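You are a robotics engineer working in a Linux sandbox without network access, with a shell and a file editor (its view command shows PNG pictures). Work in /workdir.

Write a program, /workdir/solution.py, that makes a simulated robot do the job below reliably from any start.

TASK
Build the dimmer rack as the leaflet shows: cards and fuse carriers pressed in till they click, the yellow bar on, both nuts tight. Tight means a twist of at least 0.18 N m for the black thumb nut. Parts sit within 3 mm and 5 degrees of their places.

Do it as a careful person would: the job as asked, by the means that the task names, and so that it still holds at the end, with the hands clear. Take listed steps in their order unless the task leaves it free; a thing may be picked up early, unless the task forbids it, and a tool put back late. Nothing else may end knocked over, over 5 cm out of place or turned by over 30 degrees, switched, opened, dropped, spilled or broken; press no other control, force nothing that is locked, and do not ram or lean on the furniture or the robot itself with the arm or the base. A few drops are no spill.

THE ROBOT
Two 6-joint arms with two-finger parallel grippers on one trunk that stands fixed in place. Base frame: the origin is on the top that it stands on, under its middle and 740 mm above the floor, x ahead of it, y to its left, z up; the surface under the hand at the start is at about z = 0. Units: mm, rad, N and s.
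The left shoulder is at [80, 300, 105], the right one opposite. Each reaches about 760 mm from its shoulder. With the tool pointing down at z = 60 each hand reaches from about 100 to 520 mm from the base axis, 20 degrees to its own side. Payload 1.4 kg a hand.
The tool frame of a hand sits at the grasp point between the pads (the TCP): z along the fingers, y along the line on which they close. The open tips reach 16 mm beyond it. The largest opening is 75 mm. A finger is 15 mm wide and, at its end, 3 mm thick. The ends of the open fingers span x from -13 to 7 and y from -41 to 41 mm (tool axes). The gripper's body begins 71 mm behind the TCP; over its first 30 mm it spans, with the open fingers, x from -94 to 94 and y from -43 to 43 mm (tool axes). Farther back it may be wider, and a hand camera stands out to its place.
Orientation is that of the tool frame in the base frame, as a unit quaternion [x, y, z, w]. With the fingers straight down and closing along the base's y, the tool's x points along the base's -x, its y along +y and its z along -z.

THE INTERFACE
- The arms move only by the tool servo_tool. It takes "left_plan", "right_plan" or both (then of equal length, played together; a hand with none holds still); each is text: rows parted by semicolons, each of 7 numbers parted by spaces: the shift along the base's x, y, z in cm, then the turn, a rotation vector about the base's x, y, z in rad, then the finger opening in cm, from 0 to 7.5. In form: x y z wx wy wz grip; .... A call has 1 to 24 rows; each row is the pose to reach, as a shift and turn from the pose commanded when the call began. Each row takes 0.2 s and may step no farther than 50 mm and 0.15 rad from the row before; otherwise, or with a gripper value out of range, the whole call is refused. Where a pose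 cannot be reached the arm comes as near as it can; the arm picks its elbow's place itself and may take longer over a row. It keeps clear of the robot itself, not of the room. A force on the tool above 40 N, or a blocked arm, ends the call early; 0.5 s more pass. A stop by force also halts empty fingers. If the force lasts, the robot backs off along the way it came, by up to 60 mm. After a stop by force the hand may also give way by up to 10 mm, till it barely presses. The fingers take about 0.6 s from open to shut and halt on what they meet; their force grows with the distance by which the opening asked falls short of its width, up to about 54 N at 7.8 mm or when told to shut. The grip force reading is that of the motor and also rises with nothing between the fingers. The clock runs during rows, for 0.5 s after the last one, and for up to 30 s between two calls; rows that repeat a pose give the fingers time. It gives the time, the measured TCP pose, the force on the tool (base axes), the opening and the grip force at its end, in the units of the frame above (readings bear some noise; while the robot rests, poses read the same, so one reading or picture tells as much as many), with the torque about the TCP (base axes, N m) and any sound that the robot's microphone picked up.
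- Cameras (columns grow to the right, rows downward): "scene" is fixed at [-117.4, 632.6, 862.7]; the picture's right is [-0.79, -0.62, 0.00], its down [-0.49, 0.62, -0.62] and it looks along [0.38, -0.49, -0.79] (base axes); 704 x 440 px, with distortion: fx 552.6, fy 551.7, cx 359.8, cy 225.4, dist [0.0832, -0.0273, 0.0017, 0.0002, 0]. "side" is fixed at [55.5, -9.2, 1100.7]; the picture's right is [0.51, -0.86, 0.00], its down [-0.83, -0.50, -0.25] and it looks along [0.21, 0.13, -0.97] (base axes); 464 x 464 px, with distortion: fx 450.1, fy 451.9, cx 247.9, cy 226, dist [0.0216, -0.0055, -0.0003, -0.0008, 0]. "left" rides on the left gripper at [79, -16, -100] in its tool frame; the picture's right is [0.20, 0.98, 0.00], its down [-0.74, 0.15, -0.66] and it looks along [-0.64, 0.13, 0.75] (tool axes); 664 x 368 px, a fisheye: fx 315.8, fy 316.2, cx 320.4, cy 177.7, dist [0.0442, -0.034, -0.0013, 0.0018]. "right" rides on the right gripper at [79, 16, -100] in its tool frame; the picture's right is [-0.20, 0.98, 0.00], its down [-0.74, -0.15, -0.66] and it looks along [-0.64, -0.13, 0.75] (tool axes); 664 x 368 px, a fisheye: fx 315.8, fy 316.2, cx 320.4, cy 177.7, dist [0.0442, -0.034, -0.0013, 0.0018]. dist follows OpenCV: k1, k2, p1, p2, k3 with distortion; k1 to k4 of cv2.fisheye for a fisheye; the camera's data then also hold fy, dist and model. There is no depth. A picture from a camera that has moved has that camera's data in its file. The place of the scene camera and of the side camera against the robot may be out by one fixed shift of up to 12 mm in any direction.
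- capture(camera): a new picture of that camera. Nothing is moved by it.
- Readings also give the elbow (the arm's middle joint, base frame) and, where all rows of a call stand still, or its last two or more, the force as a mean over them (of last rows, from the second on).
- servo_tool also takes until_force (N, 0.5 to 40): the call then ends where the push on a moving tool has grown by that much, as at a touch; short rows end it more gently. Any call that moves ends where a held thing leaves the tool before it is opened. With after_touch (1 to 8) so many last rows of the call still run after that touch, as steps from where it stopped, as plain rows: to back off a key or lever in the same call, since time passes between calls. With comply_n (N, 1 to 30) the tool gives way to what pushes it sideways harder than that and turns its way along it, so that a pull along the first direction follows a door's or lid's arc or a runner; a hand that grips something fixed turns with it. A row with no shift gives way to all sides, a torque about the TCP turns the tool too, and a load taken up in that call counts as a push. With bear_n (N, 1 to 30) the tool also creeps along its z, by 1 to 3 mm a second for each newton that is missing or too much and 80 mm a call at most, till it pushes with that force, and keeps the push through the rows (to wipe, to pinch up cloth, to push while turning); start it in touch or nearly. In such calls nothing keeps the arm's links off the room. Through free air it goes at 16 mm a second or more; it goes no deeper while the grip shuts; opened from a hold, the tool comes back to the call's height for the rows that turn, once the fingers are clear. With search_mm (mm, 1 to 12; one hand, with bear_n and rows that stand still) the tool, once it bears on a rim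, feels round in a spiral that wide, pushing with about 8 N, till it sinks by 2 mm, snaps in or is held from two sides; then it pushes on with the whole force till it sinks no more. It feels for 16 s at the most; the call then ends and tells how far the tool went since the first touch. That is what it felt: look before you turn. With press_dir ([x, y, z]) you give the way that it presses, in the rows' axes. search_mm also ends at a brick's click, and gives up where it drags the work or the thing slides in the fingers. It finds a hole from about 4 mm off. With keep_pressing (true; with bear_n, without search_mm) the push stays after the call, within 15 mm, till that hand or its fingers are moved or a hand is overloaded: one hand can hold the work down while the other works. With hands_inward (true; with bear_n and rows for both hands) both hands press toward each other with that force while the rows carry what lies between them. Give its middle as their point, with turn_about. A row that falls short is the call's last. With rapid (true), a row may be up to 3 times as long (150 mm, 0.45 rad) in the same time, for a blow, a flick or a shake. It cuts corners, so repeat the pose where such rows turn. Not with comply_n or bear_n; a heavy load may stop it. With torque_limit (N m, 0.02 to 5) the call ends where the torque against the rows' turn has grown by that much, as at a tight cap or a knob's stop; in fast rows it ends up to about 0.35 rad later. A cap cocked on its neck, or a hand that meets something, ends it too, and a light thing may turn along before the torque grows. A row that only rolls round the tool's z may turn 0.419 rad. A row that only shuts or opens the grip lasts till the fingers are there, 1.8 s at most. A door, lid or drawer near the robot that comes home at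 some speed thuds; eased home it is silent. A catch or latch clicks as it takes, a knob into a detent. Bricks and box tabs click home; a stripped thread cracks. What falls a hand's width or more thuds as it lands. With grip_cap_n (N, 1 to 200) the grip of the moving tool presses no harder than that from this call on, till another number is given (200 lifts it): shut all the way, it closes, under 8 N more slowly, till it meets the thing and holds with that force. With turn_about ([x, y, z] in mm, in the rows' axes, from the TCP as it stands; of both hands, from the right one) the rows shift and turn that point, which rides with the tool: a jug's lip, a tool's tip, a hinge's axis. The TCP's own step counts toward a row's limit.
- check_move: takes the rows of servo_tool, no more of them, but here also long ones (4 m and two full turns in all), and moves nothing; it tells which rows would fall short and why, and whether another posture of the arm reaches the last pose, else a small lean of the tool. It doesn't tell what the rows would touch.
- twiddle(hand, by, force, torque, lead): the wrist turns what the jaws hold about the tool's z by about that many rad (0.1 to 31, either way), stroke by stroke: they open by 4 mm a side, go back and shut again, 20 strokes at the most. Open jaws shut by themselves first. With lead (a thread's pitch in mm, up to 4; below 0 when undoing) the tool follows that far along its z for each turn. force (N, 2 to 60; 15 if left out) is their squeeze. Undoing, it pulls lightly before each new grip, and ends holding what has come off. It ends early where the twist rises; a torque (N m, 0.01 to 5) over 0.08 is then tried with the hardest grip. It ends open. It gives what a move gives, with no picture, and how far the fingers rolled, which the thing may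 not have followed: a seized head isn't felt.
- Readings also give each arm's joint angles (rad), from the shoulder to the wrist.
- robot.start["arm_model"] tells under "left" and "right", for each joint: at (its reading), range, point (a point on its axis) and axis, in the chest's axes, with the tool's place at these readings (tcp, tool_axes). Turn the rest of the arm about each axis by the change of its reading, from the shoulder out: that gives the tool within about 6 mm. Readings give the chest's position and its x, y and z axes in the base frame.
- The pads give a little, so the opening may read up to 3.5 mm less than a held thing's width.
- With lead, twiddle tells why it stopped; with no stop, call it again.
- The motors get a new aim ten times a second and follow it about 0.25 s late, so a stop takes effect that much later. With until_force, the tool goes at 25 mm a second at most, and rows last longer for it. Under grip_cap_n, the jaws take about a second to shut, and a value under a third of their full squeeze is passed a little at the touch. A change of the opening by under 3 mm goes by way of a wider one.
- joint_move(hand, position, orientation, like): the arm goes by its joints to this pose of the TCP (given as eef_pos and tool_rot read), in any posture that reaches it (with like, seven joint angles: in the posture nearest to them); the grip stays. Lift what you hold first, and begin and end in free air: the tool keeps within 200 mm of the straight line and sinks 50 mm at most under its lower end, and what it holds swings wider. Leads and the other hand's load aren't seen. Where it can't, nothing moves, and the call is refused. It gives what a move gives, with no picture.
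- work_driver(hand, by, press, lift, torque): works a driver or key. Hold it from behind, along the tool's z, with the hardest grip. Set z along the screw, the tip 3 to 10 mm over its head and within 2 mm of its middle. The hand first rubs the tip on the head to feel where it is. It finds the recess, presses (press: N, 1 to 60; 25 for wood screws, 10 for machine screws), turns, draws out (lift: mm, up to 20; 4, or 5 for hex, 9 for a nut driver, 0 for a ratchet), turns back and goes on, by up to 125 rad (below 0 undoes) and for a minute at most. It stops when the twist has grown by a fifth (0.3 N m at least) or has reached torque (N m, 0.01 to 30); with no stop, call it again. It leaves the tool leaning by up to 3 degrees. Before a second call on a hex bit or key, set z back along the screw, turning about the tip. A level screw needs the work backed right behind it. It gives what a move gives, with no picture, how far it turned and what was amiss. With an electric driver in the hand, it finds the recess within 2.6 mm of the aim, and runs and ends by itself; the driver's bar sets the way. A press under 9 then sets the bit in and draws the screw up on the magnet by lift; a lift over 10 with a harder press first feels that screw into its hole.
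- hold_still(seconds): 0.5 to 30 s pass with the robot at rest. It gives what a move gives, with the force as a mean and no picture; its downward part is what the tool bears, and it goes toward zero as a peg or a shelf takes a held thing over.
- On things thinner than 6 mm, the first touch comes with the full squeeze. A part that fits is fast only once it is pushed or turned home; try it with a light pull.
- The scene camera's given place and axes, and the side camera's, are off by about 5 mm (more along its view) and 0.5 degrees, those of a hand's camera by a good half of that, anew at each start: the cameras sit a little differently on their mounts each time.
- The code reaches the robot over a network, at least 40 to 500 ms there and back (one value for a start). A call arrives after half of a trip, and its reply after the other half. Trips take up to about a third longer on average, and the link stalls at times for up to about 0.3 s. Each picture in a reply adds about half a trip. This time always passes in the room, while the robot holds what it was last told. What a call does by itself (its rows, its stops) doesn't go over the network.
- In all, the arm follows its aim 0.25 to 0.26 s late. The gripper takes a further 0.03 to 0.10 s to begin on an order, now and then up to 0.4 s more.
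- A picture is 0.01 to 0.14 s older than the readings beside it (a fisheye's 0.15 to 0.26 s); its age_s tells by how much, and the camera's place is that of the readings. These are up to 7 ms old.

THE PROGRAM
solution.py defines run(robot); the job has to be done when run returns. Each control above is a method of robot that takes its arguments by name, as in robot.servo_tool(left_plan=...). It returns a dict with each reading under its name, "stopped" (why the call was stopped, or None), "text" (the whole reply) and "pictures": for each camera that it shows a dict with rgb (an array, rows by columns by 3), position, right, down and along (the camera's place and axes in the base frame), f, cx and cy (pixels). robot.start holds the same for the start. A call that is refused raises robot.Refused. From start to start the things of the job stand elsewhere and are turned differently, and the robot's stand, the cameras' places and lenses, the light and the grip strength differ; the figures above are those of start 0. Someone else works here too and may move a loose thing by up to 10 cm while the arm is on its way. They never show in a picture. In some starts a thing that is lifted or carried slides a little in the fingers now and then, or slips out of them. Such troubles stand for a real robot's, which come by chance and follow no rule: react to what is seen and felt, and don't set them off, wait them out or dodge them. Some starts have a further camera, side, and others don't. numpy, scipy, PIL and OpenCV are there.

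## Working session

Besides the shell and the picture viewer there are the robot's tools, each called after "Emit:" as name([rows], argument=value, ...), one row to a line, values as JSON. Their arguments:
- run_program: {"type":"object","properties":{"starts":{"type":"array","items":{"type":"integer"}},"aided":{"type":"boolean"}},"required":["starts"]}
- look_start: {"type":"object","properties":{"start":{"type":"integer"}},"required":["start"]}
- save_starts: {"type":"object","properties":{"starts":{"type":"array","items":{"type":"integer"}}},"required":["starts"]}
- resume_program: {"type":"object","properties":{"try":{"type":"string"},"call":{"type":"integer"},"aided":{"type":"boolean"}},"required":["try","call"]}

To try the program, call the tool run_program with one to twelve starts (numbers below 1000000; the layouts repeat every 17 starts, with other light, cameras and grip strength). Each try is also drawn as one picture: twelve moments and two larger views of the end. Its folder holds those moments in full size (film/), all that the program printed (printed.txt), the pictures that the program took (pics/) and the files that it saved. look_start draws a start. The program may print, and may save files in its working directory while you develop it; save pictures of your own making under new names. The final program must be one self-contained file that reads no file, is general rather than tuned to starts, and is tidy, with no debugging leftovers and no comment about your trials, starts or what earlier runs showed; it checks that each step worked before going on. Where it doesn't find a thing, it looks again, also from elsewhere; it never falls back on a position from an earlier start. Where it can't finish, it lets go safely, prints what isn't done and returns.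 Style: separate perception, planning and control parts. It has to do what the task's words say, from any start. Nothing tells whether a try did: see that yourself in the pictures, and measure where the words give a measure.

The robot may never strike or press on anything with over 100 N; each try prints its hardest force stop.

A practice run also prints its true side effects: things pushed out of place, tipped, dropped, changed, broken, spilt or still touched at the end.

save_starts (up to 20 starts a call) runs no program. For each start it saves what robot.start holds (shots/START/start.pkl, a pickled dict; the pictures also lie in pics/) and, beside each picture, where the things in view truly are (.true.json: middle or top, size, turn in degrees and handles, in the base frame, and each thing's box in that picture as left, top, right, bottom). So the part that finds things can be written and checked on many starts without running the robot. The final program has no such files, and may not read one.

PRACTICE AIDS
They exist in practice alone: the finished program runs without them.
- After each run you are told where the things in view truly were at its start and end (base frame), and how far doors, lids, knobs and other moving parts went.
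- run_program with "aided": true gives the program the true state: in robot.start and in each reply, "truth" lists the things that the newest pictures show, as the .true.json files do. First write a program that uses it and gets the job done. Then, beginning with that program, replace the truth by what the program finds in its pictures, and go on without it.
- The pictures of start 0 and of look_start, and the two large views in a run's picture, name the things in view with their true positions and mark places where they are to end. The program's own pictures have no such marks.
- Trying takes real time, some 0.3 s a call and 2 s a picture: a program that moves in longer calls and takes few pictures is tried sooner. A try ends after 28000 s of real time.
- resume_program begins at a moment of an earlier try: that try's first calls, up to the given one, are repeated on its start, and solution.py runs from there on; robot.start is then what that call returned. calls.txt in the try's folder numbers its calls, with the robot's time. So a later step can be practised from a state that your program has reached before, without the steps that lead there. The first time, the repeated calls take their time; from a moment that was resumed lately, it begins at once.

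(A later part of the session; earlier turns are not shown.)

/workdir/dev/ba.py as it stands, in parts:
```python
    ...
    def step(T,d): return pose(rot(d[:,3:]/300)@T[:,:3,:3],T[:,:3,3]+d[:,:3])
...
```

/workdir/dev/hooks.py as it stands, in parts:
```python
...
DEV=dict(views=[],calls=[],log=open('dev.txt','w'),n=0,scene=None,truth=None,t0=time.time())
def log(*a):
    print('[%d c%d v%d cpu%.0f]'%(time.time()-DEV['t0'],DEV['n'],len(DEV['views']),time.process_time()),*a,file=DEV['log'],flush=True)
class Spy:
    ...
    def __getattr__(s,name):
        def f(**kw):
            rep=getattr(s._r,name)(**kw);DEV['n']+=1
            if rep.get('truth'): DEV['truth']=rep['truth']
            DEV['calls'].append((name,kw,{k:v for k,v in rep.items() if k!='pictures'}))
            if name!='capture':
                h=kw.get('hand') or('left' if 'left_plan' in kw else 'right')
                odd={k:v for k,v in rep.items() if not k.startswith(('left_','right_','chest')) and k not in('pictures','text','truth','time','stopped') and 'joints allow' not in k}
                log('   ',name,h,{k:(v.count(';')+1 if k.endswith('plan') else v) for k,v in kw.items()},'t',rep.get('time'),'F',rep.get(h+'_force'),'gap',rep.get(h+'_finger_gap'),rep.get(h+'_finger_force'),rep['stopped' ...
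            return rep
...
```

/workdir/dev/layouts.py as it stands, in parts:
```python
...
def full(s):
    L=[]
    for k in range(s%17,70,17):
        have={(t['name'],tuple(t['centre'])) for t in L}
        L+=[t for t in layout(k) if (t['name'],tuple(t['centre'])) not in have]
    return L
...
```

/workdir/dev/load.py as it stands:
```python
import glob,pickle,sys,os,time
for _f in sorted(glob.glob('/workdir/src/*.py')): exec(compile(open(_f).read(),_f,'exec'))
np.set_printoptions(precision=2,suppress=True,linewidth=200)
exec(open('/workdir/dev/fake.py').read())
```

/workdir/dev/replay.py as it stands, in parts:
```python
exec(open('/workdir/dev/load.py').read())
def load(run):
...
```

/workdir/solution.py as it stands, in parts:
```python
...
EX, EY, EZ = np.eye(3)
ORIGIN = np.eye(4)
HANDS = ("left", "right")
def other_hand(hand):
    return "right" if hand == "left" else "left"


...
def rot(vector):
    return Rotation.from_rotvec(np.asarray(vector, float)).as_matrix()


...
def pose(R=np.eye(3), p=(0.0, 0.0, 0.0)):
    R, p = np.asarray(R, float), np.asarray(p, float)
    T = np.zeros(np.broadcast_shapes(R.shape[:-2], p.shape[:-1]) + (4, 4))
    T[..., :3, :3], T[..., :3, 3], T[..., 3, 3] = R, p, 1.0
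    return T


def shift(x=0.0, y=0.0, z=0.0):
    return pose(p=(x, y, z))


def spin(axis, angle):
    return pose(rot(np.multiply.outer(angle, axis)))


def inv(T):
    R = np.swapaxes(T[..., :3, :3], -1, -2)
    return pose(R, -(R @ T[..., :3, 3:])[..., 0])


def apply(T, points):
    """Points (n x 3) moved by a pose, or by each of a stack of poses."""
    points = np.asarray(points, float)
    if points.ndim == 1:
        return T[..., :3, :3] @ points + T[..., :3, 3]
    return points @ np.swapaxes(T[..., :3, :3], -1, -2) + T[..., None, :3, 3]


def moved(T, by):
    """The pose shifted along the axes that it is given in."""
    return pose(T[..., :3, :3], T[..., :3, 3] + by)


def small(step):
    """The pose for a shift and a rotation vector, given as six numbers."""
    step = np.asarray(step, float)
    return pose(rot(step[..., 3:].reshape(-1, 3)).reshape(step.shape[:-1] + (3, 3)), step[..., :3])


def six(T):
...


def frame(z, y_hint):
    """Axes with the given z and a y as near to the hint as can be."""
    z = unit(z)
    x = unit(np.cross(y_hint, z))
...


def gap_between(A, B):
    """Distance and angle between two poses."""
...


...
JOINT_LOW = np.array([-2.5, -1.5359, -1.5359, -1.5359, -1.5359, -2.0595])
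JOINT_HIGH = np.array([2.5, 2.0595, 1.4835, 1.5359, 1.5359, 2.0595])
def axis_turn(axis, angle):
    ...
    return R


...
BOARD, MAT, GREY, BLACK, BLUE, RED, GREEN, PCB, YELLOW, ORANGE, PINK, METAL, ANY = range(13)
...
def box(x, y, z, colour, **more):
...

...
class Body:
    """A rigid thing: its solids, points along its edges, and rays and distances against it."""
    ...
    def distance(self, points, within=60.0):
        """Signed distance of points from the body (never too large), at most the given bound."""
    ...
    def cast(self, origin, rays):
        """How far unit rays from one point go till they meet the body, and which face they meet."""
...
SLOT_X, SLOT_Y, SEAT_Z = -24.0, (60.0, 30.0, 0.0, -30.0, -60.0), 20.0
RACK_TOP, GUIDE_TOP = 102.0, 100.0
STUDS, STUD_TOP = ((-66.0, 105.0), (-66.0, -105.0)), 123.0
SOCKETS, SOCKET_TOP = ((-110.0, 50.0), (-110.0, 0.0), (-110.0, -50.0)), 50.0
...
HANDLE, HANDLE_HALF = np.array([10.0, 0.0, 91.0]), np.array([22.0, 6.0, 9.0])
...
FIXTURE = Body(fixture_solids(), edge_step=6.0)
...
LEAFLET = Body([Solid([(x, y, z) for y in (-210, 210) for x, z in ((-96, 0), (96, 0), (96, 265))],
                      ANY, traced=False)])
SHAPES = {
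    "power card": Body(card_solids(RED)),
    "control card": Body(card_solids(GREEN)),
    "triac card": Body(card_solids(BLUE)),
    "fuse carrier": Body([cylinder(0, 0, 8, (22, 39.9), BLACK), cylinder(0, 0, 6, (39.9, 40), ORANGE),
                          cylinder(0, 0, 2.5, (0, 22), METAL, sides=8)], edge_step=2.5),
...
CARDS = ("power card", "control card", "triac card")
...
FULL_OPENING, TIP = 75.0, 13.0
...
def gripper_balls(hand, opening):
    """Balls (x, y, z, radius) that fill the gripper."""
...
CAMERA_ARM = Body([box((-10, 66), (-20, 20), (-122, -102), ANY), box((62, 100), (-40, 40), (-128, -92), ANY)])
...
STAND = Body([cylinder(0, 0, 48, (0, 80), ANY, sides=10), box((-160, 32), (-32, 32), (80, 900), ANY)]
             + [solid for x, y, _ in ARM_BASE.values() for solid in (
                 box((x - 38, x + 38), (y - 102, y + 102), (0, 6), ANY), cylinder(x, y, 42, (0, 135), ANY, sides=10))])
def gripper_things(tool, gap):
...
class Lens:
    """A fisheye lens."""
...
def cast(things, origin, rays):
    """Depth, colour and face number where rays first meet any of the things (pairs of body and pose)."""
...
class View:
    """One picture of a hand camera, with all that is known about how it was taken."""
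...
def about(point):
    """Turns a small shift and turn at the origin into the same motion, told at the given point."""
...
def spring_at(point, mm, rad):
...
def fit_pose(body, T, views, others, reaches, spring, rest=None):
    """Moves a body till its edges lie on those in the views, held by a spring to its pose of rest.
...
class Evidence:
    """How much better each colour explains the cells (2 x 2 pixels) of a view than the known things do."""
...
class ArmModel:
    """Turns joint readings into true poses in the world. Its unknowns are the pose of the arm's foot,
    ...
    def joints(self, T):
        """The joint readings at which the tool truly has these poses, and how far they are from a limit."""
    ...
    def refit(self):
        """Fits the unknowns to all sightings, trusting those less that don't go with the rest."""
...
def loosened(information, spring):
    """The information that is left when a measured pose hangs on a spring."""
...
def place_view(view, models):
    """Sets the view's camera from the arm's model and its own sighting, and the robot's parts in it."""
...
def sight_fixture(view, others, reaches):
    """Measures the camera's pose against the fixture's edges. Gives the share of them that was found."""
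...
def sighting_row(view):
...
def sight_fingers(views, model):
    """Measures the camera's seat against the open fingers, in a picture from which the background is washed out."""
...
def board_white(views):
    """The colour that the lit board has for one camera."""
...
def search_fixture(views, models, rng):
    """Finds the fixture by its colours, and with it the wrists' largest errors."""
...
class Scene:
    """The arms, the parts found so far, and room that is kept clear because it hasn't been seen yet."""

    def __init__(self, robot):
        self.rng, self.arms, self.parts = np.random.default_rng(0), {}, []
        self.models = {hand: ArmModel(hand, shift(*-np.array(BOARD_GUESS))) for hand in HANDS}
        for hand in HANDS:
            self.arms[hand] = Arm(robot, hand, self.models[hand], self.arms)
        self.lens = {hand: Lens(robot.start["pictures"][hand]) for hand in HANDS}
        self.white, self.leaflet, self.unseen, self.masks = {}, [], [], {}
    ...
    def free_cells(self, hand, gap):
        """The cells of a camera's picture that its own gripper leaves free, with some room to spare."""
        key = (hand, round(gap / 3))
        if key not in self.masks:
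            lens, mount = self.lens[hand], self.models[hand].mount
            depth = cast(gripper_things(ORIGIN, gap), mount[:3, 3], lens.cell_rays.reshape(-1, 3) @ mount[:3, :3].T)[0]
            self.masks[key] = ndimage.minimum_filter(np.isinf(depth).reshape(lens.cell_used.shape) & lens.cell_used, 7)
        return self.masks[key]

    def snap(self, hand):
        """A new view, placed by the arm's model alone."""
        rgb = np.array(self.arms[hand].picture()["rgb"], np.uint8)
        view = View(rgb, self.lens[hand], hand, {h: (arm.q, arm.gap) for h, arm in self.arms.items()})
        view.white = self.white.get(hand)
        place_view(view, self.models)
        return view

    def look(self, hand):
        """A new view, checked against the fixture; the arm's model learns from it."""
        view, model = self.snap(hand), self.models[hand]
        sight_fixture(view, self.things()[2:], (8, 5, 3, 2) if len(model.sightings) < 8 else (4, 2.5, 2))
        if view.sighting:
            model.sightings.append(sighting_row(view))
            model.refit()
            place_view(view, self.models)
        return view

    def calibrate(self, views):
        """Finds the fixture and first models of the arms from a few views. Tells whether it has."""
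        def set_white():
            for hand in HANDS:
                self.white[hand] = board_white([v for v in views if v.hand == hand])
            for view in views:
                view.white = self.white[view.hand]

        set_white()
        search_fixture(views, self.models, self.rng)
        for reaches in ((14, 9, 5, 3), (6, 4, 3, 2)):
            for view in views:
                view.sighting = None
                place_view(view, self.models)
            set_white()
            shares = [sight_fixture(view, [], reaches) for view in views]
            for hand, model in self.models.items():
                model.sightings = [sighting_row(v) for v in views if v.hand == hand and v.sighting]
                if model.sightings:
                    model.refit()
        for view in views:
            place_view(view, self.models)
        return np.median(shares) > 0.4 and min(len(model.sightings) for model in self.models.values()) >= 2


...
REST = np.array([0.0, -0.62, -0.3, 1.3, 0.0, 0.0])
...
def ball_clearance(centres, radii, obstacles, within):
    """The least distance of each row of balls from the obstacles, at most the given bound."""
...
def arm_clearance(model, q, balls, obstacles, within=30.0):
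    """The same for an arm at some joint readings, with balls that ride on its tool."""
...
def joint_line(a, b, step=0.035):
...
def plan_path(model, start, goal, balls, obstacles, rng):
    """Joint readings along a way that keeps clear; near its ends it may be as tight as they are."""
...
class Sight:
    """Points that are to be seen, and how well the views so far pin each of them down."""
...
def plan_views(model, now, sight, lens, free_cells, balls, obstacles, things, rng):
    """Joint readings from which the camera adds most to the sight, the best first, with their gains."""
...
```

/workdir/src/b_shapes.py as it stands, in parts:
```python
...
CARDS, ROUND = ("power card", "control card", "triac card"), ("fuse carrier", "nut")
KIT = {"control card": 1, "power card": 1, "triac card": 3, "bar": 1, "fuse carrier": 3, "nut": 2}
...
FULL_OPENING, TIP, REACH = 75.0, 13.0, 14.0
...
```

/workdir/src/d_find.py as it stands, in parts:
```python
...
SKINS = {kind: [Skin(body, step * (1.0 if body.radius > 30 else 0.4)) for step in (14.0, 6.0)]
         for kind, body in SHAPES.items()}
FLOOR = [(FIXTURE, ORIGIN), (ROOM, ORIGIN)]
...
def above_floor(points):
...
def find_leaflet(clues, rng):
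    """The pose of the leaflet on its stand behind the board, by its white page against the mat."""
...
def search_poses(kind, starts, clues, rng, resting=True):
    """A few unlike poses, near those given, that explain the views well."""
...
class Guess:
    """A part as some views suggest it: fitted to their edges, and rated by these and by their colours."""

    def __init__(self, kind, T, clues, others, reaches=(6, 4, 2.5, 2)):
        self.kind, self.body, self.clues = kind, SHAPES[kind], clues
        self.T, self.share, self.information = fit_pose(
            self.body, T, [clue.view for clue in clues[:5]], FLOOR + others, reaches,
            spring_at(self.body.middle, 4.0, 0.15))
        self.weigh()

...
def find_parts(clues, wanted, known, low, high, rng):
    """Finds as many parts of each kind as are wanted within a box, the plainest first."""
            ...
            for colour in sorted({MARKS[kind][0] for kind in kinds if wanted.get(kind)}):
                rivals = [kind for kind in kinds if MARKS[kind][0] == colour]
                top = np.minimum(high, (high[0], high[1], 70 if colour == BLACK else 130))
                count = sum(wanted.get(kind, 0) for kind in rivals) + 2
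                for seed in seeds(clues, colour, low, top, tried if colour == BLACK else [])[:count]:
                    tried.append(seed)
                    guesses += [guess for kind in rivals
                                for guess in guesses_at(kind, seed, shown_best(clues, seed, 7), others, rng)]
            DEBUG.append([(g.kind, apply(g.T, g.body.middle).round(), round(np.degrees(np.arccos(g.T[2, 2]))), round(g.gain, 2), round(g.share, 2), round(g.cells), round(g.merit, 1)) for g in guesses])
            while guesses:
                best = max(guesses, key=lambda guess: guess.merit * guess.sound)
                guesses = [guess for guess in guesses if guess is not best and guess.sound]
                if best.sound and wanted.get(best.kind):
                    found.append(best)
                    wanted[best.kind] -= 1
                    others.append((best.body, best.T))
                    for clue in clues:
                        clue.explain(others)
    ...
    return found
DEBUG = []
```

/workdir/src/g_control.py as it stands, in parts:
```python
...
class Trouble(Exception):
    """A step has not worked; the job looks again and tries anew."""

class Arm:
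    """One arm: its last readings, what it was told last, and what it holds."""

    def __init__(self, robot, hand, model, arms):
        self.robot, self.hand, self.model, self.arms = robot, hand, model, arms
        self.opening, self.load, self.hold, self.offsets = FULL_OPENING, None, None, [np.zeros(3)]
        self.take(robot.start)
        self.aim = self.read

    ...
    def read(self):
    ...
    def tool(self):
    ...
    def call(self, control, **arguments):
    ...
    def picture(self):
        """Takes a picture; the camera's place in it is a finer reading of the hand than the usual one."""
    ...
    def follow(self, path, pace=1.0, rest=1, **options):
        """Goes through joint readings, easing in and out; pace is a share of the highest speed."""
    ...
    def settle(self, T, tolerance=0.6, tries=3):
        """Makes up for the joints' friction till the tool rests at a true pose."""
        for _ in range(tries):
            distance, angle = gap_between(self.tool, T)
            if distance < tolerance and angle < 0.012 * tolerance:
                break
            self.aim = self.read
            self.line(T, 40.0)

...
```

```bash
cd /workdir; cat > dev/build.py <<'E'
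import glob,sys
src=''.join(open(f).read() for f in sorted(glob.glob('/workdir/src/*.py')))
if len(sys.argv)==1: src=''.join(l for l in src.splitlines(True) if '# DEV' not in l)
for extra in sys.argv[1:]: src+='\n\n'+open(f'/workdir/dev/{extra}.py').read()
open('/workdir/solution.py','w').write(src)
compile(src,'solution.py','exec');print(len(src.splitlines()),'lines')
E
python3 - <<'E'
p='src/d_find.py';s=open(p).read()
s=s.replace("DEBUG = []\n","DEBUG = []  # DEV\n").replace("for g in guesses])\n            while","for g in guesses])  # DEV\n            while")
s=s.replace('''    def __init__(self, kind, T, clues, others, reaches=(6, 4, 2.5, 2)):
        self.kind, self.body, self.clues = kind, SHAPES[kind], clues
        self.T, self.share, self.information = fit_pose(
            self.body, T, [clue.view for clue in clues[:5]], FLOOR + others, reaches,
            spring_at(self.body.middle, 4.0, 0.15))
''','''    def __init__(self, kind, T, clues, others, spring=None, rest=None, reaches=(6, 4, 2.5, 2)):
        self.kind, self.body, self.clues = kind, SHAPES[kind], clues
        spring = spring_at(self.body.middle, 4.0, 0.15) if spring is None else spring
        self.T, self.share, information = fit_pose(
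            self.body, T, [clue.view for clue in clues[:5]], FLOOR + others, reaches, spring, rest)
        self.information = information + spring
''')
open(p,'w').write(s)
E
cat > src/f_plan2.py <<'E'


# =====================================================================================
# Planning, part 2: grips, and ways to change the grip on the way to a part's place
# =====================================================================================

BACK_OFF, FINGER_PLAY, RELEASE_PLAY, LIFT = 45.0, 16.0, 6.0, 40.0
HANDOVER_COST, LAY_COST = 1.5, 2.0


def fan(low, high, step=10):
    return np.radians(np.arange(low, high + 1, step))


def backed(distances):
    return pose(p=np.multiply.outer(distances, -EZ))


def grip_sites(kind):
    """Where the fingers may close: middle, line of closing, width, way in, angles off that way,
    how far the tips pass the middle, cost, and whether the part can be fitted in this grip."""
    if kind == "fuse carrier":
        return [((0, 0, 31), EY, 16.0, -EZ, fan(0, 180, 7.5), (2, 4.5, 7), 0.0, True),
                ((0, 0, 12), EY, 7.0, -EZ, fan(60, 180, 15), (3, 5), 0.8, False)]
    if kind == "nut":
        return [((0, 0, 10), EY, 26.0, -EZ, fan(0, 0), (5, 7), 0.0, True),
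                ((0, 0, 10), EY, 26.0, -EZ, fan(15, 180, 15), (3, 5.5), 0.2, False)]
    if kind == "bar":
        return ([((0, y, 5), EX, 14.0, -EZ, fan(-50, 50), (0, 2.5), abs(y) / 40, True) for y in (-30, -15, 0, 15, 30)]
                + [((0, y, 5), EZ, 10.0, EX, fan(-180, 150, 30), (3,), 1.0, False) for y in (-30, 30)])
    sites = [(HANDLE + x * EX, EY, 2 * HANDLE_HALF[1], -EZ, fan(-90, 90), (3, 6, 9), abs(x) / 40, True)
             for x in (-8, 0, 8)]
    sites.append((HANDLE, EX, 2 * HANDLE_HALF[0], -EZ, fan(-90, 90), (4, 8), 0.6, True))
    for side in (1, -1):
        sites += [((x, 7 * side, 79), EZ, 2.0, -side * EY, fan(-45, 45, 15), (1, 3.5), 0.6, False)
                  for x in (-42, -26, 45)]
        sites += [((43 * side, 0, z), EY, 2.0, -side * EX, fan(-60, 60, 15), (4, 10), 0.7, False)
                  for z in (20, 40, 60)]
    return sites + [((x, 0, 15), EY, 2.0, EZ, fan(-45, 45, 15), (5,), 0.9, False) for x in (24, 40)]


class Grips:
    """Grips on a kind of part: the tool's pose in the part's axes, width, cost, and fitness for the last step."""

    def __init__(self, kind, T, width, cost, fits):
        self.kind, self.T, self.width, self.cost, self.fits = kind, T, width, cost, fits
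        turns = {"bar": 2, "fuse carrier": 24, "nut": 24}.get(kind, 1)
        self.symmetry = spin(EZ, np.arange(turns) * 2 * math.pi / turns)

    @classmethod
    def of(cls, kind):
        """All grips in which the gripper can come in without touching the part."""
        rows = []
        for middle, line, width, way, angles, depths, cost, fits in grip_sites(kind):
            for angle in angles:
                z = rot(line * angle) @ way
                rows += [(pose(frame(z, side * line), middle + (depth - REACH) * z), width,
                          cost + 0.06 * (max(depths) - depth), fits and abs(angle) < 1.2)
                         for depth in depths for side in (1, -1)]
        T, width, cost, fits = (np.array(column) for column in zip(*rows))
        free = np.ones(len(T), bool)
        for value in np.unique(width):
            for play, backs in ((2.5, (0,)), (FINGER_PLAY, (0, 8, 16, 30))):
                balls, tools = gripper_balls(None, value + play), T[width == value] @ backed(backs)[:, None]
                room = SHAPES[kind].distance(apply(tools, balls[:, :3])) - balls[:, 3]
                free[width == value] &= room.min(axis=(0, 2)) > 0.5
        return cls(kind, T[free], width[free], cost[free], fits[free])

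    def plus(self, T, width, fits):
        """These grips and, last, one that a hand has now."""
        return Grips(self.kind, np.r_[self.T, [T]], np.r_[self.width, width], np.r_[self.cost, 0], np.r_[self.fits, fits])


GRIPS = {kind: Grips.of(kind) for kind in SHAPES}
OUTLINES = {kind: np.r_[skins[0].points[::2], SHAPES[kind].edge[::3]] for kind, skins in SKINS.items()}


def load_balls(kind, hold):
    return np.c_[apply(hold, OUTLINES[kind]), np.zeros(len(OUTLINES[kind]))]


def strain(margin):
    """The cost of working near a joint's end."""
    return np.where(margin > 0.025, 1.5 * np.exp(-np.maximum(margin, 0) / 0.12), np.inf)


def squeeze(room):
    """The cost of working near an obstacle."""
    return np.where(room > 0.8, 2.0 * np.exp(-np.maximum(room, 0) / 3.0), np.inf)


class Choices:
    """The grips that an arm can have on a part at some poses, coming in along the fingers or from above with it.
    For each, the cheapest first: number of the grip and of the pose, the tool's pose, and the cost."""

    def __init__(self, model, grips, poses, costs, obstacles, place_costs=0.0,
                 rise=LIFT, back=BACK_OFF, play=FINGER_PLAY):
        usable = np.flatnonzero(np.isfinite(costs))
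        tools = poses[:, None, None] @ grips.symmetry[:: 1 if len(poses) == 1 else 3][:, None] @ grips.T[usable]
        place, _, grip = (index.ravel() for index in np.indices(tools.shape[:3]))
        tools, grip = tools.reshape(-1, 4, 4), usable[grip]
        balls = gripper_balls(None, 10.0)[::5]
        aloft = (tools[:, 2, :3] @ balls[:, :3].T + tools[:, 2, 3:] - balls[:, 3]).min(axis=1) > 0
        tools, grip, place = tools[aloft], grip[aloft], place[aloft]
        ways = np.concatenate([tools @ backed(np.linspace(0, back, 4))[:, None],
                               [moved(tools, rise * share * EZ) for share in (0.5, 1)]])
        cost = (costs[grip] + np.broadcast_to(place_costs, len(poses))[place]
                + strain(model.joints(ways[[0, 3, 5]])[1].min(axis=0)))
        order = np.lexsort((cost, place))
        rank = np.arange(len(order)) - np.searchsorted(place[order], place[order])
        order = order[(rank < 1200 / len(poses)) & np.isfinite(cost[order])]
        for width in np.unique(grips.width[grip[order]]):
            some, balls = order[grips.width[grip[order]] == width], gripper_balls(model.hand, width + play)
            room = np.full(len(some), 15.0)
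            for way, extra in zip(ways, (0, 0, back / 25, back / 12, 0, 2)):
                live = room > 0.8
                room[live] = np.minimum(room[live], arm_clearance(
                    model, model.joints(way[some[live]])[0], balls, obstacles, 15.0) - extra)
            cost[some] += squeeze(room)
        order = order[np.isfinite(cost[order])]
        order = order[np.argsort(cost[order])]
        self.grip, self.tool, self.cost = grip[order], tools[order], cost[order]
        self.by_grip, self.by_place = np.full(len(costs), np.inf), np.full(len(poses), np.inf)
        np.minimum.at(self.by_grip, self.grip, self.cost)
        np.minimum.at(self.by_place, place[order], self.cost)

    def tool_for(self, grip):
        return self.tool[np.argmax(self.grip == grip)]


def cheapest(costs, count):
    """The numbers of a spread of the lowest costs."""
    order = np.argsort(costs)[:min(np.isfinite(costs).sum(), 5 * count)]
    return order[np.unique((np.linspace(0, 1, count) ** 1.5 * (len(order) - 1)).astype(int))] if len(order) else order


def crossing_grips(grips, taker, give_costs, take_costs):
    """Pairs of grips that two hands can have at once: cost, both grips, and the taker's pose from the giver's."""
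    symmetry, pairs = grips.symmetry[::3] if grips.kind in ROUND else grips.symmetry, []
    for give in cheapest(give_costs, 30):
        takes = cheapest(take_costs, 24)
        relative = (inv(grips.T[give]) @ symmetry[:, None] @ grips.T[takes]).reshape(-1, 4, 4)
        takes, room = np.tile(takes, len(symmetry)), np.full(len(relative), 25.0)
        for width in np.unique(grips.width[takes]):
            some, balls = grips.width[takes] == width, gripper_balls(taker, width + FINGER_PLAY)
            for back, away in ((0, 0), (20, 0), (BACK_OFF, 0), (0, 20), (0, BACK_OFF)):
                things = gripper_things(backed(away), grips.width[give] + FINGER_PLAY) + [(CAMERA_ARM, backed(away))]
                room[some] = np.minimum(room[some], ball_clearance(
                    apply(relative[some] @ backed(back), balls[:, :3]), balls[:, 3], things, 25.0))
        costs = give_costs[give] + take_costs[takes] + squeeze(room / 3)
        pairs += [(cost, give, take, X) for cost, take, X in zip(costs, takes, relative) if np.isfinite(cost)]
    return sorted(pairs, key=lambda pair: pair[0])


def find_handover(models, giver, grips, give_costs, take_costs, obstacles, rng):
    """Where one hand passes a part to the other: cost, both grips and both tool poses. None if nowhere."""
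    taker, options = other_hand(giver), []
    tools = models[giver].tool(rng.uniform(JOINT_LOW + 0.25, JOINT_HIGH - 0.25, (25000, 6)) * (0.7, 1, 1, 1, 0.85, 1))
    middle = (models[giver].base[:3, 3] + models[taker].base[:3, 3]) / 2 + (290, 0, 255)
    tools = tools[(abs(tools[:, :3, 3] - middle) < (120, 190, 75)).all(axis=1)]
    ends = backed((0, BACK_OFF))[:, None]
    own = strain(models[giver].joints(tools @ ends)[1].min(axis=0))
    for cost, give, take, X in crossing_grips(grips, taker, give_costs, take_costs)[:120]:
        total = cost + own + strain(models[taker].joints(tools @ X @ ends)[1].min(axis=0))
        options += [(total[k], give, take, tools[k], tools[k] @ X) for k in np.argsort(total)[:5]
                    if np.isfinite(total[k])]
    for option in sorted(options, key=lambda option: option[0])[:150]:
        _, give, take, give_tool, take_tool = option
        give_q, take_q = (models[hand].joints(T @ ends[:, 0])[0] for hand, T in ((giver, give_tool), (taker, take_tool)))
        balls = np.r_[gripper_balls(giver, 20.0), load_balls(grips.kind, inv(grips.T[give]))]
        links = models[giver].things(give_q[0], 0.0)[4:]
        if (arm_clearance(models[giver], give_q, balls, obstacles + models[taker].things(take_q[0], 0.0)[4:]).min() > 25
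                and arm_clearance(models[taker], take_q, gripper_balls(taker, 40.0), obstacles + links).min() > 25):
            return option
    return None


RESTING_TURNS = {"power card": (89,), "control card": (81.4,), "triac card": (87,),
                 "fuse carrier": (90,), "nut": (0,), "bar": (0,)}


def resting_poses(kind, obstacles, rng):
    """Poses in which a part can be laid down, with room around it and wholly on the board or on the mat."""
    body, count = SHAPES[kind], 1500
    turns = axis_turn(2, rng.uniform(0, 2 * math.pi, count)) @ axis_turn(
        0, np.radians(rng.choice(RESTING_TURNS[kind], count)))
    poses = pose(turns, rng.uniform((-260, -480, 0), (130, 480, 0), (count, 3))) @ shift(*-body.middle)
    points = apply(poses, OUTLINES[kind][::3]) * (1, 1, 0)
    level = np.ptp(np.c_[above_floor(points * (1.05, 1.02, 0)), above_floor(points * (0.95, 0.98, 0))], axis=1) == 0
    roomy = ball_clearance(points + 22 * EZ, np.zeros(points.shape[1]), obstacles, 14.0) > 12
    return moved(poses, -above_floor(apply(poses, body.corners)).min(axis=1)[:, None] * EZ)[level & roomy][:120]


class Route:
    """How a part gets on: the hand and grip that it starts with, and what that hand does with it next
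    ("fit", "lay" or "pass") at which tool pose. For a pass, the other hand's grip and tool pose."""

    def __init__(self, cost, hand, grips, grip, action, tool, take=None, take_tool=None):
        self.cost, self.hand, self.grips, self.grip = cost, hand, grips, grip
        self.action, self.tool, self.take, self.take_tool = action, tool, take, take_tool


def plan_route(models, grips, starts, place, obstacles, rng):
    """The cheapest route from grips that the hands can start with (their costs) to a part's place.
    Without a place, the part is only to be laid aside. None if there is no route."""
    def direct(action, ends, extra):
        totals = {hand: starts[hand] + ends[hand].by_grip + extra for hand in HANDS}
        return [Route(total.min(), hand, grips, total.argmin(), action, ends[hand].tool_for(total.argmin()))
                for hand, total in totals.items() if np.isfinite(total.min())]

    def passed(ends, extra):
        found = {hand: find_handover(models, hand, grips, starts[hand], ends[other_hand(hand)].by_grip, obstacles, rng)
                 for hand in HANDS if np.isfinite(starts[hand].min() + ends[other_hand(hand)].by_grip.min())}
        return [Route(f[0] + extra, hand, grips, f[1], "pass", f[3], f[2], f[4]) for hand, f in found.items() if f]

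    def good(bound):
        return any(route.cost < bound for route in routes)

    routes, fits = [], {}
    if place:
        fits = {hand: Choices(models[hand], grips, place.T[None], np.where(grips.fits, grips.cost, np.inf), obstacles,
                              0.0, place.rise, place.back, RELEASE_PLAY) for hand in HANDS}
        routes = direct("fit", fits, 0.0)
        if not good(HANDOVER_COST + 1.2):
            routes += passed(fits, HANDOVER_COST)
    if not good(LAY_COST + 2.5):
        stations = resting_poses(grips.kind, obstacles, rng)
        worth = np.full(len(stations), 10.0)
        for hand in fits if len(stations) else ():
            onward = np.minimum(fits[hand].by_grip, grips.cost + HANDOVER_COST + fits[other_hand(hand)].by_grip.min() + 1)
            worth = np.minimum(worth, Choices(models[hand], grips, stations, onward, obstacles).by_place)
        for costs in ({h: np.where(np.isfinite(starts[h]), 0, np.inf) for h in HANDS}, dict.fromkeys(HANDS, grips.cost)):
            if len(stations):
                lays = {hand: Choices(models[hand], grips, stations, costs[hand], obstacles, worth) for hand in HANDS}
                routes += direct("lay", lays, LAY_COST)
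                if good(10.0):
                    break
        else:
            routes += passed(lays, LAY_COST + HANDOVER_COST) if len(stations) else []
    return min(routes, key=lambda route: route.cost, default=None)
E
cat > src/e_scene.py <<'E'


# =====================================================================================
# Perception, part 4: the scene as it is believed to be, and looking at it
# =====================================================================================

BOARD_GUESS = (360.0, 0.0, 0.0)
BENCH_LOW, BENCH_HIGH = np.array([-340.0, -570.0, 6.0]), np.array([215.0, 560.0, 130.0])


class Part:
    """A part, its pose, and how firmly that is known (as an information matrix)."""

    def __init__(self, kind, T, information):
        self.kind, self.body, self.T, self.information, self.place = kind, SHAPES[kind], T, information, None


class Scene:
    """The arms, the parts found so far, and room that is kept clear because it hasn't been seen yet."""

    def __init__(self, robot):
        self.rng, self.arms, self.parts = np.random.default_rng(0), {}, []
        self.models = {hand: ArmModel(hand, shift(*-np.array(BOARD_GUESS))) for hand in HANDS}
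        for hand in HANDS:
            self.arms[hand] = Arm(robot, hand, self.models[hand], self.arms)
        self.lens = {hand: Lens(robot.start["pictures"][hand]) for hand in HANDS}
        self.white, self.leaflet, self.unseen, self.masks = {}, [], [], {}

    def holder(self, part):
        return next((arm for arm in self.arms.values() if arm.load is part), None)

    def pose_of(self, part):
        arm = self.holder(part)
        return arm.tool @ arm.hold if arm else part.T

    def middle_of(self, part):
        return apply(self.pose_of(part), part.body.middle)

    def loose(self, without=()):
        """The leaflet and the parts, as bodies with poses."""
        return self.leaflet + [(part.body, self.pose_of(part)) for part in self.parts if part not in without]

    def things(self, without=()):
        """All but the arms."""
        return FLOOR + [(STAND, self.models["left"].base)] + self.loose(without)

    def obstacles(self, hand, without=()):
        other = self.arms[other_hand(hand)]
        return (self.things(list(without) + [self.arms[hand].load]) + self.unseen
                + other.model.things(other.q, other.gap))

    def missing(self):
        return {kind: count - sum(part.kind == kind for part in self.parts) for kind, count in KIT.items()}

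    def free_cells(self, hand, gap):
        """The cells of a camera's picture that its own gripper leaves free, with some room to spare."""
        key = (hand, round(gap / 3))
        if key not in self.masks:
            lens, mount = self.lens[hand], self.models[hand].mount
            depth = cast(gripper_things(ORIGIN, gap), mount[:3, 3], lens.cell_rays.reshape(-1, 3) @ mount[:3, :3].T)[0]
            self.masks[key] = ndimage.minimum_filter(np.isinf(depth).reshape(lens.cell_used.shape) & lens.cell_used, 7)
        return self.masks[key]

    def snap(self, hand):
        """A new view, placed by the arm's model alone."""
        rgb = np.array(self.arms[hand].picture()["rgb"], np.uint8)
        view = View(rgb, self.lens[hand], hand, {h: (arm.q, arm.gap) for h, arm in self.arms.items()})
        view.white = self.white.get(hand)
        place_view(view, self.models)
        return view

    def look(self, hand):
        """A new view, checked against the fixture; the arm's model learns from it."""
        view, model = self.snap(hand), self.models[hand]
        share = sight_fixture(view, self.loose(), (8, 5, 3, 2) if len(model.sightings) < 8 else (5, 3, 2))
        if view.sighting:
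            log('      look', hand, 'share %.2f' % share, 'off', six(inv(view.camera) @ view.sighting[0]) * [1, 1, 1, 57, 57, 57])  # DEV
            model.sightings.append(sighting_row(view))
            model.refit()
            place_view(view, self.models)
        return view

    def calibrate(self, views):
        """Finds the fixture and first models of the arms from a few views. Tells whether it has."""
        def set_white():
            for hand in HANDS:
                self.white[hand] = board_white([v for v in views if v.hand == hand])
            for view in views:
                view.white = self.white[view.hand]

        set_white()
        search_fixture(views, self.models, self.rng)
        for reaches in ((14, 9, 5, 3), (6, 4, 3, 2)):
            for view in views:
                view.sighting = None
                place_view(view, self.models)
            set_white()
            shares = [sight_fixture(view, [], reaches) for view in views]
            for hand, model in self.models.items():
                model.sightings = [sighting_row(v) for v in views if v.hand == hand and v.sighting]
                if model.sightings:
                    model.refit()
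        for view in views:
            place_view(view, self.models)
        return np.median(shares) > 0.4 and min(len(model.sightings) for model in self.models.values()) >= 2

    def find_missing(self, views, low=BENCH_LOW, high=BENCH_HIGH):
        """Adds the missing parts that the views show within a box."""
        for view in views:
            place_view(view, self.models)
        clues = [Evidence(view, FLOOR) for view in views]
        self.leaflet = self.leaflet or [(LEAFLET, find_leaflet(clues, self.rng))]
        for guess in find_parts(clues, self.missing(), self.loose(), np.maximum(low, BENCH_LOW),
                                np.minimum(high, BENCH_HIGH), self.rng):
            self.parts.append(Part(guess.kind, guess.T, guess.information))
            log('   found', guess.kind, self.middle_of(self.parts[-1]), 'tilt %.0f gain %.2f share %.2f' % (np.degrees(np.arccos(guess.T[2, 2])), guess.gain, guess.share))  # DEV

    def locate(self, part, views, mm=0.7, rad=0.012):
        """Measures a part anew; it is thought to have stayed put within so much. Tells whether it was seen."""
        T, others, middle = self.pose_of(part), self.loose([part]), part.body.middle
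        clues = [Evidence(view, FLOOR + others) for view in views]
        guess = Guess(part.kind, T, clues, others, loosened(part.information, spring_at(middle, mm, rad)))
        log('      locate', part.kind, 'gain %.2f share %.2f cells %d' % (guess.gain, guess.share, guess.cells), 'by', about(middle) @ six(inv(T) @ guess.T) * [1, 1, 1, 57, 57, 57])  # DEV
        if not guess.sound or guess.share < 0.7:
            starts = T @ shift(*middle) @ small(self.rng.normal(0, 1, (200, 6)) * np.repeat([4, 0.15], 3)) @ shift(*-middle)
            rivals = [Guess(part.kind, P, clues, others, rest=T)
                      for P in search_poses(part.kind, np.r_[[T], starts], clues, self.rng, not self.holder(part))]
            guess = max(rivals + [guess], key=lambda g: g.merit * (1.15 if g is guess else 1.0))
            log('      again ', part.kind, 'gain %.2f share %.2f cells %d' % (guess.gain, guess.share, guess.cells), 'by', about(middle) @ six(inv(T) @ guess.T) * [1, 1, 1, 57, 57, 57])  # DEV
        if guess.gain < 0.6 or guess.share < 0.35:
            return False
        part.T, part.information, arm = guess.T, guess.information, self.holder(part)
        if arm:
            arm.hold = inv(arm.tool) @ guess.T
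        return True
E
cat > src/h_job.py <<'E'


# =====================================================================================
# The job, part 1: getting about and looking
# =====================================================================================


def slab(top):
    return [(Body([box((-330, 420), (-700, 700), (-10, top), ANY, traced=False)]), ORIGIN)]


def bench_points(x, y, step):
    points = np.array([(a, b, 15.0) for a in np.arange(*x, step) for b in np.arange(*y, step)])
    return points[FIXTURE.distance(points + 25 * EZ) > 5]


class Looker:
    """Moves the arms through free air and keeps the scene up to date."""

    def __init__(self, robot):
        self.scene = Scene(robot)
        self.arms, self.rng = self.scene.arms, self.scene.rng

    def balls(self, arm):
        balls = gripper_balls(arm.hand, round(max(arm.gap, arm.opening)))
        return np.r_[balls, load_balls(arm.load.kind, arm.hold)] if arm.load else balls

    def travel(self, arm, goal, opening=None):
        """Takes an arm to joint readings; the other one makes way if it has to and can."""
        other, arm.opening = self.arms[other_hand(arm.hand)], arm.opening if opening is None else opening
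        obstacles = self.scene.obstacles(arm.hand)
        if not other.load and arm_clearance(arm.model, joint_line(arm.aimed_q, goal), self.balls(arm),
                                            other.model.things(other.q, other.gap), 50.0)[-1] < 45:
            self.park(other)
            obstacles = self.scene.obstacles(arm.hand)
        path = plan_path(arm.model, arm.aimed_q, goal, self.balls(arm), obstacles, self.rng)
        if path is None:
            raise Trouble("there is no free way for the %s arm" % arm.hand)
        if arm.follow(path, 0.7 if arm.load else 1.0, rest=2)["stopped"]:
            raise Trouble("the %s arm was stopped on its way" % arm.hand)

    def travel_to(self, arm, tool, opening=None):
        self.travel(arm, arm.model.joints(tool)[0], opening)

    def park(self, arm):
        if np.abs(arm.aimed_q - REST).max() > 0.1:
            path = plan_path(arm.model, arm.aimed_q, REST, self.balls(arm), self.scene.obstacles(arm.hand), self.rng)
            if path is None or arm.follow(path)["stopped"]:
                raise Trouble("the %s arm can't draw back" % arm.hand)

    def view_options(self, arm, sight, keep_clear=()):
        scene = self.scene
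        obstacles = scene.obstacles(arm.hand)
        return plan_views(arm.model, arm.q, sight, scene.lens[arm.hand], scene.free_cells(arm.hand, FULL_OPENING),
                          gripper_balls(arm.hand, FULL_OPENING), obstacles + list(keep_clear),
                          [t for t in obstacles if not any(t is u for u in scene.unseen)], self.rng)

    def note(self, sight, view):
        sight.note(view.camera, view.lens, self.scene.free_cells(view.hand, view.stances[view.hand][1]),
                   self.scene.things() + view.robot_parts[3:])

    def gather(self, sight, count, arms, take=None):
        """Takes so many views of a sight, each from where it adds most."""
        views = []
        for _ in range(count):
            options = sorted(((gain, arm.hand, q) for arm in arms for gain, q in self.view_options(arm, sight)[:3]),
                             key=lambda option: -option[0])
            for _, hand, q in options[:3]:
                try:
                    self.travel(self.arms[hand], q, FULL_OPENING)
                except Trouble:
                    continue
                views.append((take or self.scene.look)(hand))
                self.note(sight, views[-1])
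                break
        return views

    def survey(self):
        """Finds the fixture from high up, then the parts from nearer by."""
        scene, views = self.scene, []
        for arm in self.arms.values():
            arm.follow([REST])
        scene.unseen = slab(175) + [(Body([box((170, 900), (-700, 700), (0, 300), ANY, traced=False),
                                          box((-900, 900), (-900, -470), (0, 900), ANY, traced=False)]), ORIGIN)]
        for _ in range(3):
            for arm, side in zip(self.arms.values(), (1, -1)):
                sight = Sight(bench_points((-170, 171), (-250, 451), 40.0) * (1, side, 1), 380.0)
                views += self.gather(sight, 3, [arm], scene.snap)
                self.park(arm)
            if scene.calibrate(views):
                break
        else:
            raise Trouble("the kitting board isn't to be seen")
        scene.unseen = slab(125) + [(LEAFLET, shift(265, y)) for y in (-110, 90)]
        sight = Sight(bench_points((-300, 201), (-540, 521), 30.0), 300.0)
        for view in views:
            self.note(sight, view)
        for arm in self.arms.values():
            views += self.gather(sight, 6, [arm])
            self.park(arm)
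            sight_fingers([view for view in views if view.hand == arm.hand], arm.model)
            arm.model.refit()
        scene.find_missing(views)
        scene.unseen = []

    def search(self, kind, near=None):
        """Looks for missing parts till one of a kind is found: near a place first, then all over the bench."""
        scene, arms = self.scene, [arm for arm in self.arms.values() if not arm.load]
        scene.unseen, wanted = slab(125), scene.missing()[kind]
        boxes = [(BENCH_LOW, BENCH_HIGH, 8)] * 2
        if near is not None:
            boxes.insert(0, (near - (150, 150, 400), near + (150, 150, 400), 4))
        try:
            for low, high, count in boxes:
                low, high = np.maximum(low, BENCH_LOW), np.minimum(high, BENCH_HIGH)
                sight = Sight(bench_points((low[0], high[0]), (low[1], high[1]), 30.0), 280.0)
                scene.find_missing(self.gather(sight, count, arms), low, high)
                if scene.missing()[kind] < wanted:
                    return
        finally:
            scene.unseen = []
        raise Trouble("a %s is nowhere to be seen" % kind)

    def watch(self, arm, points, normals, distance, keep_clear=()):
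        """Puts the free hand's camera where it sees best what the working hand's camera doesn't."""
        helper, sight = self.arms[other_hand(arm.hand)], Sight(points, distance, normals)
        sight.note(arm.tool @ arm.model.mount, self.scene.lens[arm.hand], self.scene.free_cells(arm.hand, arm.gap), [])
        return self.gather(sight, 1, [helper]) if not keep_clear else self.gather(sight, 1, [helper])


# =====================================================================================
# The job, part 2: handling the parts
# =====================================================================================


class Place:
    """Where a part belongs, how far above that it is just clear of the rack, and how far the hand draws back."""

    def __init__(self, name, kind, T, clear, back=35.0):
        self.name, self.kind, self.T, self.clear, self.back = name, kind, T, clear, back
        self.rise = clear + (6.0 if kind == "nut" else 14.0)


PLACES = ([Place("card %d" % (k + 1), kind, shift(SLOT_X, SLOT_Y[k], SEAT_Z), GUIDE_TOP - SEAT_Z - 8) for k, kind in
           ((2, "control card"), (0, "power card"), (1, "triac card"), (3, "triac card"), (4, "triac card"))]
          + [Place("fuse carrier %d" % (k + 1), "fuse carrier", shift(x, y, SOCKET_TOP - 22), 22.0)
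             for k, (x, y) in enumerate(SOCKETS)]
          + [Place("bar", "bar", shift(STUDS[0][0], 0, RACK_TOP), STUD_TOP - RACK_TOP)]
          + [Place("nut %d" % (k + 1), "nut", shift(x, y, STUD_TOP - 2), 2.0, 12.0) for k, (x, y) in enumerate(STUDS)])


def squared(hold, grip):
    """A part's pose in the hand once the pads have centred and aligned it."""
    line, middle = hold[:3, :3] @ grip[:3, 1], apply(hold, apply(grip, (0, 0, 9.0)))
    return shift(*middle * (1, 0, 1)) @ pose(rot(np.cross(line, EY))) @ shift(*-middle) @ hold


def hold_information(hold, slide, twist):
    """How firmly a held part's pose is known, if it may have slid and twisted so much between the pads."""
    to_tool = shift(z=-9.0) @ hold
    lever = np.array([six(to_tool @ small(1e-3 * row) @ inv(to_tool)) for row in np.eye(6)]).T / 1e-3
    return lever.T @ np.diag(np.array([slide, 0.7, slide, 0.02, twist, 0.02]) ** -2.0) @ lever


class Job(Looker):
    def route_for(self, part, place):
        scene, arm, grips = self.scene, self.scene.holder(part), GRIPS[part.kind]
        obstacles = scene.things([part])
        if arm:
            grips = grips.plus(inv(arm.hold), *arm.held_by)
            starts = {hand: np.r_[np.full(len(grips.T) - 1, np.inf), 0 if hand == arm.hand else np.inf] for hand in HANDS}
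        else:
            picks = {hand: Choices(scene.models[hand], grips, part.T[None], grips.cost, obstacles) for hand in HANDS}
            starts = {hand: picks[hand].by_grip for hand in HANDS}
        route = plan_route(scene.models, grips, starts, place, obstacles, self.rng)
        if route:
            route.part, route.pick = part, None if arm else picks[route.hand].tool_for(route.grip)
        return route

    def take(self, arm, part, tool, grips, grip):
        """Closes the fingers on a part that lies about or that the other hand holds."""
        scene, width = self.scene, grips.width[grip]
        G, planned = inv(scene.pose_of(part)) @ tool, scene.middle_of(part)
        self.travel_to(arm, tool @ backed(BACK_OFF), width + FINGER_PLAY)
        if not scene.locate(part, [scene.look(arm.hand)], 1.0, 0.02):
            raise Lost(part)
        if np.linalg.norm(scene.middle_of(part) - planned) > 6:
            raise Trouble("the %s has moved" % part.kind)
        T = scene.pose_of(part)
        arm.line(T @ G @ backed(REACH + 6), 80.0)
        arm.settle(T @ G @ backed(REACH + 6), 1.0)
        if arm.line(T @ G, 25.0, until_force=12)["stopped"]:
            arm.line(arm.tool @ backed(BACK_OFF), 60.0)
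            raise Trouble("the fingers met something on their way to the %s" % part.kind)
        arm.settle(T @ G, 0.8)
        hold = squared(inv(arm.tool) @ T, G)
        arm.grip(0.0)
        log('      gripped', part.kind, 'width', width, 'gap', arm.gap, 'off', six(inv(T @ G) @ arm.tool) * [1, 1, 1, 57, 57, 57])  # DEV
        if width > 5 and not -4.5 < arm.gap - width < 2.5 or width < 5 and arm.gap > 5:
            arm.grip(max(width, arm.gap) + FINGER_PLAY)
            arm.line(arm.tool @ backed(BACK_OFF), 60.0)
            raise Trouble("the fingers didn't get the %s" % part.kind)
        giver = scene.holder(part)
        if giver:
            self.let_go(giver, FINGER_PLAY, BACK_OFF)
        arm.load, arm.hold, arm.held_by = part, hold, (width, grips.fits[grip])
        if not giver:
            arm.line(moved(arm.aimed_tool, LIFT * EZ), 50.0)
        self.check_hold(arm)

    def check_hold(self, arm, views=None, slide=1.5, twist=0.05):
        part = arm.load
        part.information = hold_information(arm.hold, slide, twist)
        if not self.scene.locate(part, views or [self.scene.look(arm.hand)], 0.2, 0.003):
            raise Lost(part)

    def let_go(self, arm, play, back):
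        part = arm.load
        part.T, arm.load = self.scene.pose_of(part), None
        arm.grip(arm.held_by[0] + play)
        arm.line(arm.aimed_tool @ backed(back), 60.0)

    def pass_over(self, route):
        giver, taker = self.arms[route.hand], self.arms[other_hand(route.hand)]
        self.travel_to(giver, route.tool)
        self.check_hold(giver)
        G = route.grips.T[route.grip] @ inv(route.tool) @ route.take_tool
        self.take(taker, route.part, self.scene.pose_of(route.part) @ G, route.grips, route.take)

    def lay(self, route):
        arm, part = self.arms[route.hand], route.part
        T = route.tool @ arm.hold
        self.travel_to(arm, moved(route.tool, LIFT * EZ))
        self.check_hold(arm)
        arm.line(moved(T, 6 * EZ) @ inv(arm.hold), 60.0)
        arm.settle(moved(T, 6 * EZ) @ inv(arm.hold), 1.0)
        arm.line(moved(T, -0.5 * EZ) @ inv(arm.hold), 15.0, until_force=8)
        self.let_go(arm, FINGER_PLAY, BACK_OFF)
        if not self.scene.locate(part, [self.scene.look(arm.hand)], 2.0, 0.05):
            raise Lost(part)

    def line_up(self, arm, place, T):
        """Brings a held part just over its place, watched by both cameras."""
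        scene, part = self.scene, arm.load
        self.travel_to(arm, moved(T, place.rise * EZ) @ inv(arm.hold))
        skin = SKINS[part.kind][0]
        low = np.flatnonzero((skin.points[:, 2] < 40) & (abs(skin.normals[:, 2]) < 0.5))[::3]
        P = scene.pose_of(part)
        sweep = [(body, moved(B, -drop * EZ)) for body, B in arm.model.things(arm.q, arm.gap)
                 for drop in (place.rise / 2, place.rise)]
        scene.unseen = sweep
        helper = self.arms[other_hand(arm.hand)]
        views = self.watch(arm, apply(P, skin.points[low]), skin.normals[low] @ P[:3, :3].T, 200.0)
        scene.unseen = []
        hands = [arm.hand] + [view.hand for view in views]
        self.check_hold(arm, views + [scene.look(arm.hand)], 3.0, 0.1)
        for height in (place.clear + (place.rise - place.clear) / 2, place.clear + 2.5):
            arm.line(moved(T, height * EZ) @ inv(arm.hold), 25.0)
            arm.settle(moved(T, height * EZ) @ inv(arm.hold), 0.4, 4)
            self.check_hold(arm, [scene.look(hand) for hand in hands])
            log('      lined up', six(inv(moved(T, height * EZ)) @ scene.pose_of(part)) * [1, 1, 1, 57, 57, 57])  # DEV
        arm.settle(moved(T, height * EZ) @ inv(arm.hold), 0.4, 4)
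        return hands

    def fit(self, route, place):
        scene, arm, part = self.scene, self.arms[route.hand], route.part
        T = route.tool @ arm.hold
        hands = self.line_up(arm, place, T)
        if part.kind == "nut":
            return self.screw(arm, place, T, hands)
        for height, force in ((place.clear - 12, 10), (10, 15), (-4, 15 if part.kind == 'bar' else 35)):
            if part.kind not in CARDS and height == 10:
                continue
            reply = arm.line(moved(T, height * EZ) @ inv(arm.hold), 20.0, until_force=force)
            log('      down', height, six(inv(T) @ scene.pose_of(part)) * [1, 1, 1, 57, 57, 57], reply['text'].split('chest axes')[1][50:])  # DEV
            if reply["stopped"]:
                break
        scene.locate(part, [scene.look(hand) for hand in hands], 2.0, 0.03)
        log('      ended at', six(inv(T) @ scene.pose_of(part)) * [1, 1, 1, 57, 57, 57])  # DEV
        self.let_go(arm, RELEASE_PLAY, place.back)
        scene.locate(part, [scene.look(hand) for hand in hands], 2.0, 0.03)
        log('      released', six(inv(T) @ scene.pose_of(part)) * [1, 1, 1, 57, 57, 57])  # DEV
        part.place = place

    def screw(self, arm, place, T, hands):
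        scene, part = self.scene, arm.load
        arm.line(moved(T, -3 * EZ) @ inv(arm.hold), 10.0, until_force=6)
        log('      down', six(inv(T) @ scene.pose_of(part)) * [1, 1, 1, 57, 57, 57], arm.q)  # DEV
        for _ in range(4):
            reply = arm.call("twiddle", hand=arm.hand, by=25.0, force=15, torque=0.3, lead=0.8)
            log('      twiddled', six(inv(T) @ scene.pose_of(part)) * [1, 1, 1, 57, 57, 57], arm.q, reply['text'].split('chest axes')[1][50:])  # DEV
            scene.look(hands[-1])
            if reply["stopped"]:
                break
        arm.aim, arm.opening = arm.read, arm.gap
        self.let_go(arm, RELEASE_PLAY, place.back)
        part.place = place

    def install(self, place):
        """Takes one step after the other till a part of the right kind is in its place."""
        scene = self.scene
        for _ in range(8):
            held = [arm.load for arm in self.arms.values() if arm.load]
            parts = held or [part for part in scene.parts if part.kind == place.kind and not part.place]
            if not parts:
                self.search(place.kind)
                continue
            routes = [route for route in (self.route_for(part, place if part.kind == place.kind else None)
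                                          for part in parts) if route]
            if not routes:
                raise Trouble("there is no way to get a %s to its place" % place.kind)
            route = min(routes, key=lambda route: route.cost)
            log('  route', route.part.kind, scene.middle_of(route.part), 'held' if held else 'pick', route.hand, route.action, 'cost %.1f' % route.cost, describe(route.grips, route.grip), route.action == 'pass' and describe(route.grips, route.take), route.tool[:3, 3])  # DEV
            if not held:
                self.take(self.arms[route.hand], route.part, route.pick, route.grips, route.grip)
            elif route.action == "pass":
                self.pass_over(route)
            elif route.action == "lay":
                self.lay(route)
            else:
                return self.fit(route, place)
        raise Trouble("the %s doesn't get to its place" % place.kind)

    def build(self):
        self.survey()
        for place in PLACES:
            log('PLACE', place.name)  # DEV
            for _ in range(3):
                try:
                    self.install(place)
                    break
                except Lost as lost:
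                    log('LOST', lost.part.kind)  # DEV
                    near, arm = self.scene.middle_of(lost.part), self.scene.holder(lost.part)
                    if arm:
                        arm.load = None
                    self.scene.parts.remove(lost.part)
                    try:
                        self.search(lost.part.kind, near)
                    except Trouble as trouble:
                        log('TROUBLE', trouble)  # DEV
                except Trouble as trouble:
                    log('TROUBLE', trouble)  # DEV
        for arm in self.arms.values():
            self.park(arm)


def run(robot):
    Job(robot).build()
E
python3 - <<'E'
p='/workdir/src/g_control.py';s=open(p).read()
s=s.replace('''class Arm:''','''class Lost(Trouble):
    """A part isn't where it was."""

    def __init__(self, part):
        super().__init__("the %s isn't where it was" % part.kind)
        self.part = part


class Arm:''')
s=s.replace("self.opening, self.load, self.hold, self.offsets = FULL_OPENING, None, None, [np.zeros(3)]","self.opening, self.offsets = FULL_OPENING, [np.zeros(3)]\n        self.load = self.hold = self.held_by = None")
s=s.replace('''            distance, angle = gap_between(self.tool, T)
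''','''            distance, angle = gap_between(self.tool, T)
            log('         settle', self.tool[:3, 3] - T[:3, 3], np.degrees(self.q - self.model.joints(T)[0]))  # DEV
''')
open(p,'w').write(s)
p='/workdir/dev/hooks.py';s=open(p).read()
s+='''
def describe(G,g):
    T=G.T[g];return 'w%.0f@%s z%s x%s'%(G.width[g],apply(T,(0,0,10)).round(),T[:3,2].round(1),T[:3,0].round(1))
'''
open(p,'w').write(s)
p='/workdir/dev/load.py';s=open(p).read()
s+='''log=print
def describe(G,g):
    T=G.T[g];return 'w%.0f@%s z%s x%s'%(G.width[g],apply(T,(0,0,10)).round(),T[:3,2].round(1),T[:3,0].round(1))
'''
open(p,'w').write(s)
E
echo
```

```text
(no output)
```

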